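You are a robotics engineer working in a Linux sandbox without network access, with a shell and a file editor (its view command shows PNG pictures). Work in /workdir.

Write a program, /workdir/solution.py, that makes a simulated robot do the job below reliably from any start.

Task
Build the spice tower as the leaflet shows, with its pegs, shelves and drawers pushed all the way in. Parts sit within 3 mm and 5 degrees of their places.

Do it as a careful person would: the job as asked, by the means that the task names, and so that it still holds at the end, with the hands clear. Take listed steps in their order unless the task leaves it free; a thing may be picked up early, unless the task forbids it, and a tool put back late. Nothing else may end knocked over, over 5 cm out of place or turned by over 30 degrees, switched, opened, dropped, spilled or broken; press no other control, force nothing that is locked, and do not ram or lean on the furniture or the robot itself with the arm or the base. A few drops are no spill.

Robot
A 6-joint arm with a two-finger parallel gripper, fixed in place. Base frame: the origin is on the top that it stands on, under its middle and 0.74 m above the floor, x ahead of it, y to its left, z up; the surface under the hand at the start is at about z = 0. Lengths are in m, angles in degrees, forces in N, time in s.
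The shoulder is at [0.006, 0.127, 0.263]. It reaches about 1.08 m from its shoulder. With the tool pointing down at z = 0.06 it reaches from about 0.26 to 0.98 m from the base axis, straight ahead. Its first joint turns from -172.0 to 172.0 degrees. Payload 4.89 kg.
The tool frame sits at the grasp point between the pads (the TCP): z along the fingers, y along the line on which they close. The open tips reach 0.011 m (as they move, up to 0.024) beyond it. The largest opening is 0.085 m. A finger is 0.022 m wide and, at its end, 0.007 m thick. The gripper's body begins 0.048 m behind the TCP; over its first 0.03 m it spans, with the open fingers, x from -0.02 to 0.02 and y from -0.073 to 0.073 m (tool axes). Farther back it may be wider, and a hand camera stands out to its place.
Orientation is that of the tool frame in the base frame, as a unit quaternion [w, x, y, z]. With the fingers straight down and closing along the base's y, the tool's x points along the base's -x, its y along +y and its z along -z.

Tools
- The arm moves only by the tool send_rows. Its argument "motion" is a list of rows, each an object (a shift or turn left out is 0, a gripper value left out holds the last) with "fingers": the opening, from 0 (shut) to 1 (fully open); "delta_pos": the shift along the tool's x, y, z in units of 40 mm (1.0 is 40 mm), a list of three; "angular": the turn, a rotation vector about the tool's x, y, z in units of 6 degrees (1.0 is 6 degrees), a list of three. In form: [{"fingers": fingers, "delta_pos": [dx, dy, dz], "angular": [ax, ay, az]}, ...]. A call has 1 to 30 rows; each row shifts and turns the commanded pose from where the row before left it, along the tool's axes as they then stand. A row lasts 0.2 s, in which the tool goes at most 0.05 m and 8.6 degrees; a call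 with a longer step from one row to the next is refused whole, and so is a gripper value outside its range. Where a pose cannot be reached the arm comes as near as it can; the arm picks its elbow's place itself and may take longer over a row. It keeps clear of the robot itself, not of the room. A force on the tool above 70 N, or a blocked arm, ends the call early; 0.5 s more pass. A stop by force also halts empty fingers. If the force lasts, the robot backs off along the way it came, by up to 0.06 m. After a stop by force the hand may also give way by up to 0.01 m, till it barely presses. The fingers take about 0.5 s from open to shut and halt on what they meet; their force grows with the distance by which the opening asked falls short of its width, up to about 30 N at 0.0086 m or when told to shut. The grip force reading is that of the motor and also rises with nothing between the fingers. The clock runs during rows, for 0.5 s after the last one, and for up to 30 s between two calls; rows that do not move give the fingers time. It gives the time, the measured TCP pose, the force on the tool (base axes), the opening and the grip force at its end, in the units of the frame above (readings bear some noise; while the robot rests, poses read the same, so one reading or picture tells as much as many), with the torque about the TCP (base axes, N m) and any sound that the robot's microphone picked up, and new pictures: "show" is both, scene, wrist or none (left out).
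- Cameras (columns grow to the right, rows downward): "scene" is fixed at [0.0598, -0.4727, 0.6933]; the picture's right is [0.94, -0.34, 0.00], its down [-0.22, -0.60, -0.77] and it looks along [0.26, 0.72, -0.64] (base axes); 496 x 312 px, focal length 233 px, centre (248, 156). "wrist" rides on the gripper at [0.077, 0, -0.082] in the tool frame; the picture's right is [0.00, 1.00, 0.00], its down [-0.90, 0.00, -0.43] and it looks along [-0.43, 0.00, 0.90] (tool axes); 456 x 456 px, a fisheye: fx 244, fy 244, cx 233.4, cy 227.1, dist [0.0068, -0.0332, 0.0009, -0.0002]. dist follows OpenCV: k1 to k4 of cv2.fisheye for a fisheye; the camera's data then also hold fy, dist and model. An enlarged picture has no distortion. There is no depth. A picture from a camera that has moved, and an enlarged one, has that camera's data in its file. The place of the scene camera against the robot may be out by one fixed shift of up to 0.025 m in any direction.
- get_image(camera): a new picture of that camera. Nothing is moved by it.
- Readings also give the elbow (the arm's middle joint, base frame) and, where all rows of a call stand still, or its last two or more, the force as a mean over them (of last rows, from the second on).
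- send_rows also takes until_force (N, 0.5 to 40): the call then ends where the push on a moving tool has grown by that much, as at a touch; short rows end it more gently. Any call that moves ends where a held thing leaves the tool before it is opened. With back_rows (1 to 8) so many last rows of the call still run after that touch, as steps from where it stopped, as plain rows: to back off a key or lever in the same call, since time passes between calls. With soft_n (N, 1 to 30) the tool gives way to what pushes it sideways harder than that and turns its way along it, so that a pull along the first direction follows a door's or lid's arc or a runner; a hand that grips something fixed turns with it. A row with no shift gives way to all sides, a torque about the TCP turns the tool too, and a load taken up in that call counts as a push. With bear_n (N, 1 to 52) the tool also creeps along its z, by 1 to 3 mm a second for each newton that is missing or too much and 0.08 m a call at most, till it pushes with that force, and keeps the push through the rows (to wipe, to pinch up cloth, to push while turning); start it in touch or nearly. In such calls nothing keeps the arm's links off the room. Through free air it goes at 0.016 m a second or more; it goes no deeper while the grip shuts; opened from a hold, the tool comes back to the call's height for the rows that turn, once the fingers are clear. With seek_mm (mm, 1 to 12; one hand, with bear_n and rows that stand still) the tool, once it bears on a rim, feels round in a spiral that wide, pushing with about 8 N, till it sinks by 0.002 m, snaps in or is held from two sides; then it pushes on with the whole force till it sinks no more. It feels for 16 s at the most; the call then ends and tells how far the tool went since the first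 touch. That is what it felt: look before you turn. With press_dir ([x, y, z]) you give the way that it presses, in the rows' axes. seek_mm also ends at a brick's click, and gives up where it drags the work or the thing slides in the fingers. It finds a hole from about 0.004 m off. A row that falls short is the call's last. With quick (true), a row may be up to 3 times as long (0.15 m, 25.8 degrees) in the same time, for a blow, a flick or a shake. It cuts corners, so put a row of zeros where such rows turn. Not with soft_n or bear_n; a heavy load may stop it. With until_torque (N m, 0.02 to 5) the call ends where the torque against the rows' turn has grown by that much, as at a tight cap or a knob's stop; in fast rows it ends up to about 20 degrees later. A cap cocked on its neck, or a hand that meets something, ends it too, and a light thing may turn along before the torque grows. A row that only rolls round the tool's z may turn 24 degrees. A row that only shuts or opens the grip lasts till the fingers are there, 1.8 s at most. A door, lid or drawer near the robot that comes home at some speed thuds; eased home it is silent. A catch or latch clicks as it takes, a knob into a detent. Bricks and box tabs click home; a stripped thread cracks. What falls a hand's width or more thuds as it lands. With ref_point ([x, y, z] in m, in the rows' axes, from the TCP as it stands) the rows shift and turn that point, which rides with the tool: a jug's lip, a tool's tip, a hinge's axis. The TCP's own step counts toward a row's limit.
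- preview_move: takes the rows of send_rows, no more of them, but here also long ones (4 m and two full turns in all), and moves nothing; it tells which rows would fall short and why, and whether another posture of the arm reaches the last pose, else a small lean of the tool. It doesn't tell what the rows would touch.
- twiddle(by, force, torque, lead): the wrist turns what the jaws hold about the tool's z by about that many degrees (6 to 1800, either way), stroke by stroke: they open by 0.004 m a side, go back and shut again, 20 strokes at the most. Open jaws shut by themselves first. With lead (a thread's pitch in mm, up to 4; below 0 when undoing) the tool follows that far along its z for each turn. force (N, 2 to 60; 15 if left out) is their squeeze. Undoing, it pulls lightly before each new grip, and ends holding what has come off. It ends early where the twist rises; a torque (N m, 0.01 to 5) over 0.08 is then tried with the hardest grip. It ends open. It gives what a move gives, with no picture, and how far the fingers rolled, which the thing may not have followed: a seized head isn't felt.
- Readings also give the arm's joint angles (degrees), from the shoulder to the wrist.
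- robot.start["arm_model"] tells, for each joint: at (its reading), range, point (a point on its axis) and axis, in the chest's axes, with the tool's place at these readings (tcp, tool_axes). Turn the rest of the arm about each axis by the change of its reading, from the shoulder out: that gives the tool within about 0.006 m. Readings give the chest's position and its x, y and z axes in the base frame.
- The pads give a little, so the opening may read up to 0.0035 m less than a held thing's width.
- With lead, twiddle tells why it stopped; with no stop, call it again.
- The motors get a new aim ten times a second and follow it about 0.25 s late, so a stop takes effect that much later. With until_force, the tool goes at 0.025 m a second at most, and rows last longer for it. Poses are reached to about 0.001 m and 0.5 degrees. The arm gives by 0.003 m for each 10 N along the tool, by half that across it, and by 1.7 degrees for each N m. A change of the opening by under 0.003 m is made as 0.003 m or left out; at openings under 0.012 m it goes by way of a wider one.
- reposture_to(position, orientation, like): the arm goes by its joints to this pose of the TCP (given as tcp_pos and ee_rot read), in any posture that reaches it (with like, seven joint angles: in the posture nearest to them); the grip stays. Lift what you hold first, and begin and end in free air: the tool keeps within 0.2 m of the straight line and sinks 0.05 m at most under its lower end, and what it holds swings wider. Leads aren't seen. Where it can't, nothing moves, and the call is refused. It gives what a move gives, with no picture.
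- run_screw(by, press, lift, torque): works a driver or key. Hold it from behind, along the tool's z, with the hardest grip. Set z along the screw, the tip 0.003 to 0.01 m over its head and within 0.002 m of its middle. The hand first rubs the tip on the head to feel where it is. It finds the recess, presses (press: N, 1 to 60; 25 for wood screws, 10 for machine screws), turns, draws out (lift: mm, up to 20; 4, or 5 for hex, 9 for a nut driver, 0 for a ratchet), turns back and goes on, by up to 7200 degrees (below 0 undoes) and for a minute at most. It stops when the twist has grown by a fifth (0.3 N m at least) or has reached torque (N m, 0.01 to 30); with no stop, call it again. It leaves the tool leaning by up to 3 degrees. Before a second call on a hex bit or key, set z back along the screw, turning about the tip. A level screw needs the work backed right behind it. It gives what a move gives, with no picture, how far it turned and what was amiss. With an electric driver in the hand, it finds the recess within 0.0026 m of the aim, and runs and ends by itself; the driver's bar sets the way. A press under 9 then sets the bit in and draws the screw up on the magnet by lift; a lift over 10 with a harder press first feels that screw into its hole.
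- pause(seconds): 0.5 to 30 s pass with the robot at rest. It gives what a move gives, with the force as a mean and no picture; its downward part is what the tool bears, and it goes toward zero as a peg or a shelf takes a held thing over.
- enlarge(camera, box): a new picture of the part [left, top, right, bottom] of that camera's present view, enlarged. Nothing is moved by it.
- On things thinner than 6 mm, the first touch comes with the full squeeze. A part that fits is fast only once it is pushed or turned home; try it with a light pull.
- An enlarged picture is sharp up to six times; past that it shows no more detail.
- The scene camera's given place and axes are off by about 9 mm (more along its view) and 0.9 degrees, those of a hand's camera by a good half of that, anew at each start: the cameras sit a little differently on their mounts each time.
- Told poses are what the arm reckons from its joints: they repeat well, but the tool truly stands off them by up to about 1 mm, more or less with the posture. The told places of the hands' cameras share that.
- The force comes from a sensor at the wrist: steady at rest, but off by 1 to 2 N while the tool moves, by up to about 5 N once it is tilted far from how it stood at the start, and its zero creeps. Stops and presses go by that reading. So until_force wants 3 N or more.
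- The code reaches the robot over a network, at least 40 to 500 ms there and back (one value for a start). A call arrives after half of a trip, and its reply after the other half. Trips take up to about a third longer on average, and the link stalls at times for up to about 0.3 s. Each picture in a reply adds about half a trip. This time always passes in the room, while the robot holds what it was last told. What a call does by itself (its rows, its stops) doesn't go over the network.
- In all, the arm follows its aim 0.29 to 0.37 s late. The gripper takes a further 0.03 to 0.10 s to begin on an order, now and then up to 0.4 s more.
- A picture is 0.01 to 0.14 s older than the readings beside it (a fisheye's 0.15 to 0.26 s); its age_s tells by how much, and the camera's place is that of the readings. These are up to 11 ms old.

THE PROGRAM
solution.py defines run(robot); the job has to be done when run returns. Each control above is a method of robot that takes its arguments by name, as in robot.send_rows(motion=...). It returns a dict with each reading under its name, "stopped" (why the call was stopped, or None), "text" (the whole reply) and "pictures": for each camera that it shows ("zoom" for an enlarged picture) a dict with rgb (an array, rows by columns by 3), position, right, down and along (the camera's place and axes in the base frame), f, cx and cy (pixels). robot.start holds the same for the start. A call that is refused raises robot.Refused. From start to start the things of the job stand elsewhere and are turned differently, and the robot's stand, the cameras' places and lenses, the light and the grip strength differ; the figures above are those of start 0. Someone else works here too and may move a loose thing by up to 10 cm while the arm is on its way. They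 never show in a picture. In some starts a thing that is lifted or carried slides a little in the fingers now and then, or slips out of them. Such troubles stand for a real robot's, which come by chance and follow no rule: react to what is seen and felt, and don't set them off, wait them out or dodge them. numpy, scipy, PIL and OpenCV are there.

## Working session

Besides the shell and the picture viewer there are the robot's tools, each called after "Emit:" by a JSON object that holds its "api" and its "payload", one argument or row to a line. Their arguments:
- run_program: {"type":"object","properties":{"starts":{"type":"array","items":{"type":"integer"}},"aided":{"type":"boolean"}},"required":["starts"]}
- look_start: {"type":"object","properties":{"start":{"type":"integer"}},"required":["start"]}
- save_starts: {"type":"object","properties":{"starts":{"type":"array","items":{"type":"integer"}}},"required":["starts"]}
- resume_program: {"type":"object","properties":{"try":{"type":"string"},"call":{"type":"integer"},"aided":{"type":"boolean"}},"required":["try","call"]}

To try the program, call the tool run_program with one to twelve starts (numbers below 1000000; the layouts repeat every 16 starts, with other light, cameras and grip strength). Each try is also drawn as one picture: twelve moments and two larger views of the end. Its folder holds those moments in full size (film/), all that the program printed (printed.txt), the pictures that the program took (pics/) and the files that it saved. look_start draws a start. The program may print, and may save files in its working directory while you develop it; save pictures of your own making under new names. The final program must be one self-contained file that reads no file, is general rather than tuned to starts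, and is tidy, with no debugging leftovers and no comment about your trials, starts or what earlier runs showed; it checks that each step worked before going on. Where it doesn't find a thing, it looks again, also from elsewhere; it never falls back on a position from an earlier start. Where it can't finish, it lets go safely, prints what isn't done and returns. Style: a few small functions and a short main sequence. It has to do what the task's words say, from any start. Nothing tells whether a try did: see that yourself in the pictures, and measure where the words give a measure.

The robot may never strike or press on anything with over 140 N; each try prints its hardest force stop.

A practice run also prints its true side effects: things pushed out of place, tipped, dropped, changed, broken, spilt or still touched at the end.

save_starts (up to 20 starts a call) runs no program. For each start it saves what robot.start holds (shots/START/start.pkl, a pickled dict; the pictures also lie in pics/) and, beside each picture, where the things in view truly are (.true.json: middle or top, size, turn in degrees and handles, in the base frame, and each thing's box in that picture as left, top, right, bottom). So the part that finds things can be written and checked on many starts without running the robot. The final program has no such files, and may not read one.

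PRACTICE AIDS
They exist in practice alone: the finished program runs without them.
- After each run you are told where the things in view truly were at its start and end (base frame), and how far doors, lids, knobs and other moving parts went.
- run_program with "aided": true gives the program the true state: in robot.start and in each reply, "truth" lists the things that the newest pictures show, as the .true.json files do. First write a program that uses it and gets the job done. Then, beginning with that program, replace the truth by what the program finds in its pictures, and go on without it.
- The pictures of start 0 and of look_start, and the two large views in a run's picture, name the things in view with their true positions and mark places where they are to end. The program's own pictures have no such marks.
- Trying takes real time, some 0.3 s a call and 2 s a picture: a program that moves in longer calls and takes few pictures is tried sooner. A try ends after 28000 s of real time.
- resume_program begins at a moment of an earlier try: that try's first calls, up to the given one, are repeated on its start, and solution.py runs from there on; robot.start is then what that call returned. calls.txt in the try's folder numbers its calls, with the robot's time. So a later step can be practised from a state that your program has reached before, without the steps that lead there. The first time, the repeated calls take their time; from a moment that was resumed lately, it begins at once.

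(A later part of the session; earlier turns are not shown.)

```bash
cd /workdir && cat src/h_handling.py src/i_job.py
```

```text
# ---------------------------------------------------------------- handling

def let_go(arm, opening):
    if arm.load:
        arm.release()
    arm.fingers(opening)
    arm.slide(arm.aim @ shift(z=-60), 70)


def take(arm, eyes, thing, grip):
    """Closes the fingers on the thing and lifts it clear."""
    thing.tries.append((grip, thing.middle))
    arm.fingers(grip.opening)
    arm.travel(thing.pose @ grip.pose @ shift(z=-60))
    eyes.confirm(thing)
    arm.slide(thing.pose @ grip.pose @ shift(z=-40))
    try:
        if ease(arm, [thing.pose @ grip.pose], speed=25) > 2:
            raise Setback(f'the fingers met something on their way to the {thing.name}')
        eyes.confirm(thing)
        arm.fingers(0)
        if abs(arm.width - grip.width) > 3.5:
            raise Setback(f'the fingers missed the {thing.name}')
    except Setback:
        let_go(arm, grip.opening)
        thing.lost = True
        raise
    arm.load, arm.grip, arm.hold = thing, grip, inv(grip.pose)
    if not arm.slide(lifting(thing, arm.aim @ arm.hold, grip)[1:], 50) or not eyes.measure_hold():
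        raise Setback(f'the {thing.name} did not come up as it should')


def lay_down(arm, eyes, pose):
    """Sets the held thing down at the pose, feeling for the surface."""
    arm.travel(shift(z=25) @ pose @ inv(arm.hold))
    eyes.measure_hold()
    arm.slide(shift(z=12) @ pose @ inv(arm.hold), 50)
    ease(arm, [shift(z=height) @ pose @ inv(arm.hold) for height in (2, 0.5, -1)], 2.5)
    let_go(arm, arm.grip.opening)


def shove(arm, start, end):
    """Pushes what lies between these poses along with the shut fingers, gently."""
    arm.fingers(0)
    arm.travel(start @ shift(z=-60))
    arm.slide(start @ shift(z=-30))
    if ease(arm, [start], speed=25) < 2:
        arm.slide(end, 25, until_force=6)
    arm.slide(arm.aim @ shift(z=-60), 70)


def ease(arm, poses, limit=4, speed=15):
    """Goes through the poses, feeling at each, till a force over the limit resists. Gives the way that is left."""
    calm, way = arm.force, unit(poses[-1][:3, 3] - arm.aim[:3, 3])
    for pose in poses:
        if not arm.slide(pose, speed, rest=4, until_force=max(6, limit + 2)) or (calm - arm.force) @ way > limit:
            break
    return (poses[-1] - arm.pose)[:3, 3] @ way


def approach(arm, eyes, tower, pose):
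    """Takes the tool to a pose against the tower, and measures the tower from there or else from elsewhere."""
    arm.travel(tower.base.pose @ pose)
    if not eyes.measure_tower(tower):
        eyes.find_tower(tower)
        arm.travel(tower.base.pose @ pose)


def insert(arm, eyes, tower, place):
    """Lines the held part up with its seat by sight, and eases it in as far as the fingers have room."""
    thing, kind, length = arm.load, arm.load.kind, norm(arm.load.kind.entry)
    closing = arm.grip.pose[:3, 1]
    unsure = unit(np.cross(kind.entry, closing)) if kind.entry[2] else np.array([0, 0, 1])

    def tool(far, aside=(0, 0, 0)):
        return tower.base.pose @ short_of(kind, place, far) @ shift(*aside) @ shift(z=kind.lift) @ inv(arm.hold)

    def measure_hold():
        if not eyes.measure_hold():
            raise Setback(f'the {thing.name} does not sit right in the fingers')

    approach(arm, eyes, tower, inv(tower.base.pose) @ tool(length + 40))
    measure_hold()
    try:
        for aside in ((0, 0, 0), 1.3 * unsure, -1.3 * unsure, closing, -closing):
            arm.slide(tool(length + 9, aside), 40, rest=4)
            measure_hold()
            eyes.measure_tower(tower)
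            gap, left = room_to_fit(arm, thing, tower.base.pose @ place, replace(arm.grip, pose=inv(arm.hold)))
            if gap < -1:
                raise Setback(f'the hand has no room to put the {thing.name} in')
            arm.slide(tool(length + 3, aside), 30, rest=4)
            stations = [length - 1, length - 4, *np.linspace(length - 8, left, int(length - left) // 12 + 2)]
            if ease(arm, [tool(far, aside) for far in stations], 8 if kind.entry[2] else 1.2) < 2.5:
                let_go(arm, arm.grip.opening)
                return tower.add(thing)
        raise Setback(f'the {thing.name} does not go in')
    except Setback:
        arm.slide(tool(length + 40), 30)
        raise


def shortfall(tower, thing, place):
    """How far the part still has to go into its place."""
    return -between(place, tower.parts[thing])[:3] @ unit(np.array(thing.kind.entry, float))


def push_home(arm, eyes, tower, thing, place):
    """Pushes a peg, a shelf or a drawer in with the fingertips."""
    push, short = choose_push(arm, thing, tower.base.pose @ place), max(shortfall(tower, thing, place), 0)
    if not push:
        raise Setback(f'the hand has no room to push the {thing.name}')

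    def tool(far):
        return short_of(thing.kind, tower.base.pose @ place, far) @ push.pose

    arm.fingers(push.opening)
    approach(arm, eyes, tower, inv(tower.base.pose) @ tool(70))
    arm.slide(tool(short + 16), 50, rest=4)
    left = ease(arm, [tool(far) for far in [*np.linspace(short, 0, int(short) // 10 + 2), -1.5, -3]], 1.5)
    thing.pose = short_of(thing.kind, tower.base.pose @ place, max(left - 3, 0))
    tower.add(thing)
    arm.slide(tool(left + 4), 8, rest=0)
    arm.slide(tool(70), 70)


# ---------------------------------------------------------------- the job

class Job:
    """The steps of the job. Each may be begun again after a setback."""

    def __init__(self, robot):
        self.arm = Arm(robot)
        self.eyes = Eyes(self.arm)
        self.tower = self.leaflet = self.leaflet_home = None
        self.fitted = {}    # the part that was put in at each step of the plan

    def persist(self, action, *arguments, tries=10):
        for attempt in range(tries):
            try:
                if self.arm.load:
                    lay_down(self.arm, self.eyes, self.arm.load.pose)
                return action(*arguments)
            except Setback as setback:
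                print(f'Setback: {setback}.')
                if attempt == tries - 1:
                    raise

    def discover(self, name, kind, pictures, centre, reach):
        matches = recognise(kind, pictures, centre, reach, self.arm.things)
        if not matches or matches[0][0] < 0.12:
            raise Setback(f'the {name} is not to be seen')
        self.arm.things.append(Thing(name, kind, matches[0][1]))
        return self.arm.things[-1]

    def survey(self):
        """Finds the base, the leaflet and the boards from high up, and with them how the camera sits."""
        arm, eyes = self.arm, self.eyes
        del arm.things[1:]
        arm.slide(shift(z=470 - arm.aim[2, 3]) @ arm.aim, 200)
        sweep, over = [], []
        for azimuth in np.array([15, -15, -45]) + RANDOM.uniform(-5, 5):
            arm.travel(turn(z=azimuth) @ shift(620, 0, 470) @ DOWN)
            sweep.append(eyes.picture())
        calibrate_on_pads(eyes.camera, sweep)
        base = self.discover('base', BASE, sweep, (450, -100), 750)
        azimuth = max(np.degrees(np.arctan2(base.middle[1], base.middle[0])), -52)
        for roll in np.array([-105, 0, 105]) + RANDOM.uniform(-10, 10):
            arm.travel(turn(z=azimuth) @ shift(min(norm(base.middle[:2]), 680), 0, 470) @ turn(z=roll) @ DOWN)
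            over.append(eyes.picture())
        self.leaflet = self.discover('leaflet', LEAFLET, over, base.middle, 520)
        for name, kind in PACKED_BOARDS.items():
            board = self.discover(name, kind, over, base.middle, 520)
            board.pose = levelled(board.pose)
        self.tower = Tower(base)
        self.calibrate()

    def calibrate(self):
        base = self.tower.base
        pictures = self.eyes.views(base.middle, 100, 250, 4, (35, 22, 48))
        base.pose, misfit = calibrate_on_base(self.eyes.camera, pictures, base.pose)
        if len(pictures) < 2 or misfit > 4:
            raise Setback('the pictures of the base do not agree')

    def move_leaflet(self, pose):
        arm, leaflet = self.arm, self.leaflet
        grip = next(taking_grips(arm, leaflet, pose, taking_grips(arm, leaflet, leaflet.pose, LEAFLET.grips)), None)
        if grip is None:
            raise Setback('there is no way to take the leaflet')
        take(arm, self.eyes, leaflet, grip)
        lay_down(arm, self.eyes, pose)

    def clear_leaflet(self):
        """Stands the leaflet a little aside if the arm's shoulder would touch it."""
        if self.leaflet.lost:
            self.eyes.find(self.leaflet)
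        pose = levelled(self.leaflet.pose)
        if hinders(self.arm, self.leaflet, pose):
            self.leaflet_home = pose if self.leaflet_home is None else self.leaflet_home
            places = (pose @ shift(way * far) for far in range(80, 240, 20) for way in (1, -1))
            self.move_leaflet(next((place for place in places if not hinders(self.arm, self.leaflet, place @ shift(y=20))), pose))
            self.calibrate()

    def return_leaflet(self):
        while self.leaflet_home is not None:
            self.eyes.find(self.leaflet)
            if norm(between(self.leaflet_home, self.leaflet.pose)) < 20:
                return
            self.move_leaflet(self.leaflet_home)

    def find_parts(self, board):
        """Finds the parts that came on a board."""
        arm, eyes = self.arm, self.eyes
        pictures = eyes.wide_views(board.middle)
        board.pose = levelled(fit(board.kind.shape, board.pose, np.diag([25, 25, 0.3, 0.01, 0.01, 2]), pictures).pose)
        arm.things = [thing for thing in arm.things if thing.name not in dict(ON_BOARD[board.name])]
        for name, spot in ON_BOARD[board.name]:
            part = Thing(name, next(kind for other, kind, _ in PLAN if other == name), board.pose, lost=True)
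            places = [apply(board.pose, spot)] if spot else eyes.leads(part, board.middle, pictures)
            if not any(eyes.spot(part, place) for place in places):
                eyes.find(part)
            arm.things.append(part)
        board.kind = BOARDS[board.name]

    def set_base(self):
        """Leaves the base where the tower can be built, moving it there if need be."""
        arm, eyes, base = self.arm, self.eyes, self.tower.base
        for _ in range(3):
            eyes.find(base)
            eyes.find_front(base)
            if workable(arm, base.pose, 3):
                return
            grip, site = choose_site(arm, base)
            take(arm, eyes, base, grip)
            lay_down(arm, eyes, site)
        raise Setback('the base does not stand where the tower can be built')

    def lay_anew(self, thing, fitting, stage):
        """Moves or turns a part so that it comes nearer to being taken for fitting. False if there is no way."""
        plan = regrip_plan(stage, thing, takers(self.arm, thing), fitting)
        if plan:
            take(self.arm, self.eyes, thing, plan[0])
            lay_down(self.arm, self.eyes, plan[1])
            thing.lost = True
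        return bool(plan)

    def push_out(self, thing):
        """Pushes a part that cannot be taken into the open. False if there is no way."""
        plan, thing.lost = shove_plan(self.arm, thing), True
        if plan:
            shove(self.arm, *plan)
        return bool(plan)

    def find_lost(self):
        if any(thing.lost for thing in (self.tower.base, *self.tower.parts)):
            if self.tower.parts:
                self.eyes.find_tower(self.tower)
            else:
                self.set_base()
        for thing in self.arm.things:
            if thing.lost:
                self.eyes.find(thing)

    def lay_out(self):
        """Readies the small parts while the tower is not yet in the hand's way."""
        arm, site = self.arm, self.tower.base.pose
        stage = staged(arm, arm.things + [Thing('tower', assembly(3), site)])
        for thing in arm.things * 3:
            self.find_lost()
            fitting = [grip for name, _, place in PLAN[3:] if name == thing.name for grip in fitting_grips(stage, thing, site @ place)]
            if fitting and not any(taking_grips(stage, thing, thing.pose, fitting if thing.kind is PEG else thing.kind.grips)):
                self.lay_anew(thing, fitting, stage)

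    def fetch(self, name, place):
        """Takes a part of that name in a grip with which it can be fitted, laying it anew if need be."""
        arm, eyes = self.arm, self.eyes
        loose = [thing for thing in arm.things if thing.name == name and thing not in self.tower.parts]
        for _ in range(5):
            self.find_lost()
            thing, fitting, grip = choose_part(arm, loose, self.tower.base.pose @ place)
            if grip:
                take(arm, eyes, thing, grip)
                return thing
            if not fitting or not (any(self.lay_anew(thing, fitting, arm) for thing in loose) or any(map(self.push_out, loose))):
                break
        raise Setback(f'the {name} cannot be taken the right way')

    def fit_part(self, number):
        """Does one step of the plan, and sees that the part is home."""
        arm, eyes, tower = self.arm, self.eyes, self.tower
        name, kind, place = PLAN[number]
        self.find_lost()
        if self.fitted.get(number) not in tower.parts:
            self.fitted[number] = self.fetch(name, place)
            insert(arm, eyes, tower, place)
            if kind.pushed:
                push_home(arm, eyes, tower, self.fitted[number], place)
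        thing = self.fitted[number]
        for allowed in (1.2, 1.6, 2.2):
            eyes.inspect(tower, thing)
            if shortfall(tower, thing, place) < (2.5 if kind.entry[2] else allowed):
                tower.done = max(tower.done, number + 1)
                return
            if kind.pushed:
                push_home(arm, eyes, tower, thing, place)
        raise Setback(f'the {name} is not all the way in')

    def withdraw(self):
        arm = self.arm
        if arm.load:
            let_go(arm, arm.grip.opening)
        arm.travel(raised(arm.aim, 420))


def run(robot):
    job = Job(robot)
    try:
        job.persist(job.survey)
        job.persist(job.clear_leaflet)
        for board in [thing for thing in job.arm.things if thing.name in BOARDS]:
            job.persist(job.find_parts, board)
        job.persist(job.set_base)
        job.persist(job.lay_out)
        for number in range(len(PLAN)):
            job.persist(job.fit_part, number)
        for number in (9, 8, 7, 4, 3):
            job.persist(job.fit_part, number)
        print('The tower is built.')
    except Setback:
        print('Not done:', ', '.join(name for name, _, _ in PLAN[job.tower.done if job.tower else 0:]) or 'the last check')
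    for action in (job.return_leaflet, job.withdraw):
        with suppress(Setback):
            job.persist(action, tries=3)
```

```bash
cd /workdir && cat src/e_vision.py
```

```text
# ---------------------------------------------------------------- seeing

BINS = 12    # edge directions that are told apart
RANDOM = np.random.default_rng(0)
TINTS = {    # middles and half widths of lightness, warmth and redness, all from the logs of the colours
    'white': ((5.35, 0.09, -0.03), (0.65, 0.11, 0.06)), 'pale': ((5.1, 0.37, -0.085), (0.7, 0.13, 0.06)),
    'brown': ((4.7, 0.53, 0.01), (0.8, 0.24, 0.075)), 'black': ((4.1, 0.22, 0.03), (0.75, 0.18, 0.12)),
    'blue': ((5.0, -0.2, -0.05), (0.9, 0.25, 0.09)), 'green': ((5.0, 0.1, -0.42), (0.9, 0.2, 0.23)),
    'yellow': ((5.1, 0.6, -0.4), (1.0, 0.24, 0.22))}
LIGHTS = [(0.62, -0.09), (1, -0.1), (1, -0.01), (1, 0.08)]    # gain and cast of the warmth: glaring, cool, plain, warm
MOUNT_SIGMAS = np.array([4, 4, 9, 0.5, 0.5, 0.5])       # how far the camera may sit off, in its own axes
SWIVEL_SIGMAS = np.array([0.4, 0.3, 0.4, 0.5, 0.5, 0.5])  # what is left of that about the TCP once the pads are seen
ARM_SIGMAS = np.array([0.7, 0.7, 0.7, 0.12, 0.12, 0.12])


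def hues(tones):
    return tones @ np.float32([[1 / 3, 1, 1], [1 / 3, 0, -2], [1 / 3, -1, 1]])


def tinted(tones, tint):
    """How well the tones go with the tint under each of the lights, from -1 to 1."""
    middle, widths = np.float32(TINTS[tint])
    seen, lit = hues(tones), [middle * (1, gain, 1) + (0.4 * (1 - gain), cast, 0.2 * cast) for gain, cast in LIGHTS]
    return np.array([3.5 - 3 * norm((seen - np.float32(hue)) / widths, axis=-1) for hue in lit]).clip(-1, 1)


def edge_strengths(tones):
    """For each direction of the normal, how sharp a straight edge runs through each pixel (0 to 1)."""
    gx, gy = (cv2.Sobel(tones, -1, *order, scale=1 / 8) for order in ((1, 0), (0, 1)))
    v, u = np.mgrid[-4:5, -4:5]
    maps = []
    for angle in np.arange(BINS) * np.pi / BINS:
        c, s = float(np.cos(angle)), float(np.sin(angle))
        line = np.exp(-2 * (u * c + v * s) ** 2 - (v * c - u * s) ** 2 / 10)
        slope = cv2.filter2D(gx * c + gy * s, -1, line / line.sum())
        slope = np.sqrt(cv2.transform(slope * slope, np.ones((1, 3))))
        maps.append((slope - cv2.GaussianBlur(slope, (0, 0), 3)).clip(0))
    maps = np.array(maps)
    maps = (maps - 0.6 * np.roll(maps, BINS // 2, 0) - 0.3 * maps.max(0)).clip(0)
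    return maps / (maps + 0.012)


def votes(strengths, slack):
    """How much more of an edge there is within the slack of each pixel than all around."""
    disc = cv2.getStructuringElement(cv2.MORPH_ELLIPSE, (2 * slack + 1,) * 2)
    spread = (cv2.blur(cv2.dilate(strength, disc), (slack | 1,) * 2) for strength in strengths)
    return np.array([image - cv2.blur(image, (8 * slack + 9,) * 2) for image in spread])


def direction_bins(ways):
    return np.round(np.arctan2(ways[..., 0], -ways[..., 1]) * BINS / np.pi).astype(int) % BINS


def sample(image, pixels):
    pixels = (pixels - 0.5).astype(np.float32)
    return cv2.remap(image, pixels[..., 0], pixels[..., 1], cv2.INTER_LINEAR, borderMode=cv2.BORDER_REPLICATE)


@dataclass
class Camera:
    lens: np.ndarray      # its pose in the tool frame
    sigmas: np.ndarray    # how far it may still be off in one picture


class Picture:
    """A picture of the wrist camera, with the pose and opening of the hand that took it."""

    def __init__(self, data, camera, tool, width):
        self.focal, self.centre, self.dist = data['f'], np.array([data['cx'], data['cy']]), data.get('dist')
        self.camera, self.tool, self.width = camera, tool, width
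        self.hand = [(hand_shape(round(width), False), tool)]
        self.tones = cv2.GaussianBlur(np.log(data['rgb'].astype(np.float32) + 30), (0, 0), 0.7)
        self.cache = {}

    @property
    def pose(self):
        return self.tool @ self.camera.lens

    @property
    def eye(self):
        return self.pose[:3, 3]

    def votes(self, slack):
        if slack not in self.cache:
            self.cache[slack] = votes(self.votes(0), slack) if slack else edge_strengths(self.tones)
        return self.cache[slack]

    def colours(self, points):
        return sample(self.tones, self.pixels(points)[None])[0]

    def pixels(self, points):
        local = apply(inv(self.pose), points)
        if self.dist is None:
            return self.centre + self.focal * local[..., :2] / local[..., 2:].clip(1)
        angle = np.arctan2(norm(local[..., :2], axis=-1, keepdims=True), local[..., 2:]).clip(max=1.5)
        return self.centre + self.focal * unit(local[..., :2]) * angle * np.polyval([*self.dist[::-1], 1], angle ** 2)

    def shows(self, points, others=()):
        """Which points are in the frame and not behind the hand or the other (shape, pose) pairs."""
        pixels = self.pixels(points)
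        seen = ((pixels > 4) & (pixels < np.subtract(self.tones.shape[1::-1], 4))).all(1)
        if self.dist is not None:
            seen &= norm(pixels - self.centre, axis=1) < self.focal
        for shape, pose in (*self.hand, *others):
            seen[seen] = ~shape.hides(apply(inv(pose), points[seen]), apply(inv(pose), self.eye), 0.5)
        return seen

    def shows_of(self, shape, pose, points, others=()):
        """Which of these points of a shape, given in its own axes, can be seen."""
        seen = self.shows(apply(pose, points), others)
        seen[seen] = ~shape.hides(points[seen], apply(inv(pose), self.eye), -0.1)
        return seen


class Outline:
    """The edges of a shape that a picture should show, and how they move with its pose."""

    def __init__(self, shape, pose, picture, others):
        seen = picture.shows_of(shape, pose, shape.points, others)
        points = shape.points[seen]
        self.picture, self.pixels = picture, picture.pixels(apply(pose, points))
        self.rates = np.stack([(picture.pixels(apply(pose @ step(change), points)) - self.pixels) * 100
                               for change in np.eye(6) / 100], axis=-1)
        ways = np.einsum('nij,nj->ni', self.rates[..., :3], shape.ways[seen])
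        self.scale = picture.focal / norm(apply(pose, shape.middle) - picture.eye)
        self.weights = (norm(ways, axis=1) / self.scale).clip(max=1)
        self.normals, self.bins = unit(ways)[:, ::-1] * [-1, 1], direction_bins(ways)
        self.across = np.einsum('ni,nij->nj', self.normals, self.rates)
        self.crosswise = self.weights * ((self.bins - np.bincount(self.bins, self.weights, BINS).argmax() + 1) % BINS > 2)
        self.shares = self.weights / (self.weights.sum() + 3) + self.crosswise / (self.crosswise.sum() + 3)

    def votes(self, changes, slack, some=slice(None)):
        """The picture's votes for some of the edge points after each of the pose changes."""
        maps = self.picture.votes(slack)
        pixels = np.float32(self.pixels[some, :, None]) + np.float32(self.rates[some]) @ np.float32(changes).T
        u, v = (pixels[:, k].astype(np.int32).clip(0, maps.shape[2 - k] - 1) for k in (0, 1))
        return maps.take((np.int32(self.bins[some, None]) * maps.shape[1] + v) * maps.shape[2] + u)

    def offsets(self, reach):
        """How far from each edge point the picture has an edge, and how trusty that is."""
        steps = np.arange(-reach - 2, reach + 3)
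        line = self.pixels[:, None] + steps[:, None] * self.normals[:, None]
        along = self.normals[:, None, ::-1] * [1, -1]
        profile = np.mean([sample(self.picture.tones, line + side * along) for side in (-2, 0, 2)], axis=0)
        slope = norm(profile[:, 2:] - profile[:, :-2], axis=-1) / 2
        before, here, after = slope[:, :-2], slope[:, 1:-1], slope[:, 2:]
        merit = (here >= np.maximum(before, after)) * here / (here + 0.08) * np.exp(-(steps[2:-2] / reach) ** 2)
        best = np.arange(len(merit)), merit.argmax(1)
        fine = (before - after)[best] / (2 * (before - 2 * here + after)[best].clip(max=-1e-6))
        sharp = (merit[best] > 0) * here[best] ** 2 / (here[best] ** 2 + 0.04 ** 2)
        return steps[2:-2][best[1]] + fine.clip(-0.5, 0.5), sharp * self.weights / (1 + self.scale) ** 2


def doubt_about(frame, *sigmas):
    """The covariance of a pose that is unsure by the six sigmas along and about a frame's axes."""
    ways = np.kron(np.eye(2), frame[:3, :3])
    ways[:3, 3:] = np.radians(np.cross(frame[:3, 3], frame[:3, :3].T).T)
    return ways @ np.diag(np.square(sigmas)) @ ways.T


@dataclass
class Match:
    pose: np.ndarray
    doubt: np.ndarray    # the covariance of a change of the pose, in its own axes
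    support: float = 0   # how well the pictures bear out its edges, the crosswise ones too; about 0 to 0.6
    seen: float = 0      # the share of all its edges that was in view


def best_guess(outlines, doubt):
    """The likeliest change of pose, by trying many at random around the best ones so far."""
    pool, spread, weight = np.zeros((1, 6)), doubt, inv(doubt)
    some = slice(None, None, 1 + sum(len(outline.pixels) for outline in outlines) // 300)
    for _ in range(4):
        changes = np.vstack([pool, pool[RANDOM.integers(len(pool), size=1500)]
                             + RANDOM.multivariate_normal(np.zeros(6), spread, 1500, method='eigh')])
        merits = 0
        for outline in outlines:
            scatter = np.sqrt(np.einsum('ni,ij,nj->n', outline.across, spread, outline.across).mean())
            merits += outline.shares[some] @ outline.votes(changes, 2 ** int(np.log2(scatter / 2.5).clip(0, 3)), some)
        merits /= sum(outline.shares[some].sum() for outline in outlines)
        pool = changes[np.argsort(0.004 * ((changes @ weight) * changes).sum(1) - merits)[:40]]
        spread = spread * 0.2
    return pool[0]


def fit(shape, guess, doubt, pictures, others=()):
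    """Fits the shape's edges to the pictures, starting from a guess with that covariance."""
    change, known = np.zeros(6), inv(doubt)
    for reach in (0, 4, 3, 2):
        outlines = [Outline(shape, guess @ step(change), picture, others) for picture in pictures]
        outlines = [outline for outline in outlines if len(outline.pixels) >= 12]
        if not outlines:
            return Match(guess, doubt)
        if not reach:
            change = best_guess(outlines, doubt)
            continue
        (offsets, trust), move = np.hstack([outline.offsets(reach) for outline in outlines]), np.zeros(6)
        across = np.vstack([outline.across for outline in outlines])
        for _ in range(4):
            weights = trust / (1 + (3 * (offsets - across @ move) / reach) ** 2)
            known = inv(doubt) + across.T * weights @ across
            move = np.linalg.solve(known, across.T @ (weights * offsets) - inv(doubt) @ change)
        change = change + move
    found = np.hstack([outline.votes([move], 1 + (outline.scale > 2.5))[:, 0] for outline in outlines])
    weights = np.hstack([(outline.weights, outline.crosswise) for outline in outlines])
    return Match(guess @ step(change), inv(known), (weights @ found / (weights.sum(1) + 3)).min(),
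                 len(found) / len(shape.points) / len(pictures))


def fit_plainest(shape, guess, doubts, pictures, others=()):
    """Fits with each of the ever wider covariances; a wider one has to fit clearly better to win."""
    matches = [fit(shape, guess, doubt, pictures, others) for doubt in doubts]
    return matches[np.argmax([match.support - 0.03 * np.sqrt(rank) for rank, match in enumerate(matches)])]


def paint_support(kind, pose, pictures, others=()):
    """How well the colours go with the thing at this pose, from -1 to 1."""
    means = []
    for tint, points in kind.paint.items():
        seen = np.hstack([picture.shows_of(kind.shape, pose, points, others) for picture in pictures])
        tones = np.vstack([picture.colours(apply(pose, points)) for picture in pictures])
        means.append(tinted(tones, tint) @ seen / (seen.sum() + 0.5))
    return np.min(means, axis=0).max()


def overhead(pictures, corner, cells, cell, height, tints, others):
    """Edge votes, and the fit of each tint, on a level grid, as means over the pictures that show a cell."""
    v, u = np.mgrid[:cells, :cells]
    points = np.dstack([corner[0] + u * cell, corner[1] + v * cell, np.full(u.shape, height)])
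    total, count, coarse = 0, 0, points[2::5, 2::5]
    for picture in pictures:
        shown = cv2.resize(np.float32(picture.shows(coarse.reshape(-1, 3), others).reshape(coarse.shape[:2])), u.shape)
        blur = 0.4 * cell * picture.focal / norm(points[cells // 2, cells // 2] - picture.eye)
        tones = sample(cv2.GaussianBlur(picture.tones, (0, 0), blur), picture.pixels(points))
        total += shown * np.vstack([votes(edge_strengths(tones), 1), *[tinted(tones, tint) for tint in tints]])
        count += shown
    return np.split(np.int16(200 * total / count.clip(1)), BINS + len(LIGHTS) * np.arange(len(tints)))


def off_the_table(pictures, corner, cells, cell):
    """Which cells of a level grid are neither pale nor white, nor amid such ground."""
    v, u = np.mgrid[-80:cells * cell + 80:5, -80:cells * cell + 80:5]
    points = np.c_[corner[0] + u.ravel(), corner[1] + v.ravel(), np.zeros(u.size)]
    light = np.any([picture.shows(points) & (tinted(sample(picture.tones, picture.pixels(points).reshape(*u.shape, 2)), tint).max(0) > 0).ravel()
                    for picture in pictures for tint in ('pale', 'white')], axis=0)
    table = cv2.morphologyEx(cv2.medianBlur(np.uint8(light.reshape(u.shape)), 5), cv2.MORPH_CLOSE,
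                             cv2.getStructuringElement(cv2.MORPH_ELLIPSE, (31, 31)))
    return cv2.resize(table[16:-16, 16:-16], (cells, cells)) == 0


def scan(kind, lie, pictures, centre, reach, others):
    """The poses near the centre at which a thing, lying so, best explains what is seen from above, the best first."""
    shape, up = kind.shape, lie[2, :3]
    cell = min(shape.radius / 20, 2.5 if shape.radius < 150 else 6)
    cells, rim, corner = int(2 * reach / cell), int(1.15 * shape.radius / cell) + 2, np.array(centre[:2]) - reach

    def uppermost(points):
        return ~shape.hides(points + 0.5 * up, 1e5 * up, 0.1)

    edges = np.flatnonzero((abs(shape.ways @ up) < 0.6) & uppermost(shape.points))
    edges = edges[::1 + len(edges) // 120]
    groups = [apply(lie, shape.points[edges])] + [apply(lie, points[uppermost(points)]) for points in kind.paint.values()]
    top = groups[0][:, 2].max()

    @lru_cache(maxsize=None)
    def maps(level):
        return overhead(pictures, corner - rim * cell, cells + 2 * rim, cell, top - 3 * cell * level, kind.paint, others)

    def mean(group, yaw, layers):
        total = 0
        offsets = apply(turn(z=yaw), groups[group]) / cell * (1, 1, -1 / 3) + (rim, rim, top / cell / 3)
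        for (u, v, level), layer in zip(offsets.round().astype(int).tolist(), layers):
            total += maps(level)[group][layer, v:v + cells, u:u + cells]
        return total / np.float32(200 * len(groups[group]))

    scores = np.zeros((72, cells, cells), np.float32)
    for k in range(72):
        paints = [mean(group, 5 * k, itertools.repeat(slice(None))) for group in range(1, len(groups))]
        scores[k] = mean(0, 5 * k, direction_bins(shape.ways[edges] @ (turn(z=5 * k) @ lie)[:3, :3].T))
        scores[k] += 0.4 * np.min(paints, axis=0).max(0).clip(max=0.7)
    scores[:, off_the_table(pictures, corner, cells, cell)] = -1
    for _ in range(16):
        k, v, u = np.unravel_index(scores.argmax(), scores.shape)
        yield shift(*corner + cell * np.array([u, v])) @ turn(z=5 * k) @ lie
        scores[np.arange(k - 5, k + 6) % 72, max(v - 8, 0):v + 9, max(u - 8, 0):u + 9] = -1


def lying(shape, lie, height):
    """The pose of a shape that is turned so and rests at that height, its middle over the origin."""
    return shape.set_on(shift(*-apply(lie, shape.middle)) @ lie, height)


def scenery(things):
    """The (shape, pose) pairs of those things that may stand in the way of a look."""
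    return [(thing.kind.shape, thing.pose) for thing in things if thing.name not in BOARDS]


def doubt_at_rest(shape, pose, *sigmas):
    """The covariance of a pose that is unsure along and about the base frame's axes through the shape's middle."""
    return doubt_about(inv(pose) @ shift(*apply(pose, shape.middle)), *sigmas)


def recognise(kind, pictures, centre, reach, things):
    """Ratings and poses, the best first, of what looks like this kind and is none of the known things."""
    shape, small = kind.shape, kind.shape.radius < 150
    others = scenery(things)
    tall = [other for other in others if other[0].radius > 150]
    rivals = others if small else [(thing.kind.shape, thing.pose) for thing in things]

    def rated(guess, odds, sigmas):
        match = fit(shape, guess, doubt_at_rest(shape, guess, *sigmas), pictures, others)
        return match.support + 0.25 * min(paint_support(kind, match.pose, pictures, others), 0.3) + odds, match.pose, odds

    def best(matches):
        boards = [(GROUND, thing.pose) for thing in things if thing.name in BOARDS]
        matches = [(rating - 0.15 * (small and any(collide(shape, pose, *other) for other in others)), pose, odds)
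                   for rating, pose, odds in matches
                   if not (small and (shape.foot(pose) < -4 or any(collide(shape, pose, *board) for board in boards)))]
        return sorted(matches, key=lambda match: -match[0])

    level = []
    for rank, lie in enumerate(kind.lies):
        fresh = (pose for pose in scan(kind, lying(shape, lie, np.mean(kind.floors)), pictures, centre, reach, tall)
                 if not any(encloses(*rival, apply(pose, shape.middle)) for rival in rivals))
        level += [rated(guess, -0.005 * rank, (3, 3, 5, 0.5, 0.5, 3) if small else (6, 6, 1, 0.2, 0.2, 3))
                  for guess in itertools.islice(fresh, 2 + 5 // (1 + rank))]
    matches = sorted(level, key=lambda match: -match[0])
    for _, pose, odds in matches[:4] + level[:2] if small else []:
        floor = min(kind.floors, key=lambda height: abs(height - shape.foot(pose)))
        matches += [rated(shape.set_on(pose, floor - 0.4), odds + 0.02, (1, 1, 0.3, 0.5, 0.5, 1)),
                    rated(pose, odds - 0.03, (4, 4, 4, 6, 6, 4)), rated(pose, odds - 0.04, (4, 4, 4, 15, 15, 6))]
    for rating, pose, odds in best(matches)[:3] if small else []:
        matches += [rated(pose, min(odds, -0.04), (4, 4, 6, 5, 5, 3))] if rating < 0.45 else []
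    return [match[:2] for match in best(matches)]


def collide(shape, pose, other, place):
    """Whether two shapes, each at its pose, reach well into each other."""
    return norm(apply(pose, shape.middle) - apply(place, other.middle)) < shape.radius + other.radius and min(
        other.distance(apply(inv(place) @ pose, shape.points)).min(), shape.distance(apply(inv(pose) @ place, other.points)).min()) < -4.5


def encloses(shape, pose, point):
    local = apply(inv(pose), point)
    return ((local > shape.low - 2) & (local < shape.high + 2)).all()


def calibrate_on_pads(camera, pictures):
    """Finds where the camera sits from the finger pads in its pictures."""
    for picture, share in zip(map(copy, pictures), (1, 0.4, 0.2)):
        picture.hand = []
        match = fit(pad_shape(picture.width), picture.tool, doubt_about(camera.lens, *share * MOUNT_SIGMAS), [picture])
        camera.lens = inv(match.pose) @ picture.tool @ camera.lens


def calibrate_on_base(camera, pictures, base):
    """Finds how the camera is turned from pictures of the base. Gives the base's pose and the worst misfit."""
    start, base_sigmas = camera.lens, np.array([6, 6, 1, 0.1, 0.1, 3])
    for share in (1, 0.5, 0.25):
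        views, flat = [], levelled(base)
        for picture in pictures:
            doubt = doubt_about(inv(flat) @ picture.tool, *ARM_SIGMAS + share * SWIVEL_SIGMAS) + np.diag((share * base_sigmas) ** 2)
            match = fit(BASE.shape, flat, doubt, [picture])
            weight = np.linalg.cholesky(inv(match.doubt + doubt_about(inv(flat) @ picture.tool, *0.6 * ARM_SIGMAS))).T
            views.append((picture.tool, inv(picture.tool @ camera.lens) @ match.pose, weight))

        def misfits(x):
            return np.concatenate([weight @ between(tool @ step(x[:6]) @ start @ seen, flat @ step(x[6:]))
                                   for tool, seen, weight in views] + [x / np.r_[SWIVEL_SIGMAS, base_sigmas]])

        result = least_squares(misfits, np.zeros(12), loss='soft_l1')
        camera.lens, base = step(result.x[:6]) @ start, flat @ step(result.x[6:])
    camera.sigmas = ARM_SIGMAS
    return base, abs(result.fun).max()
```

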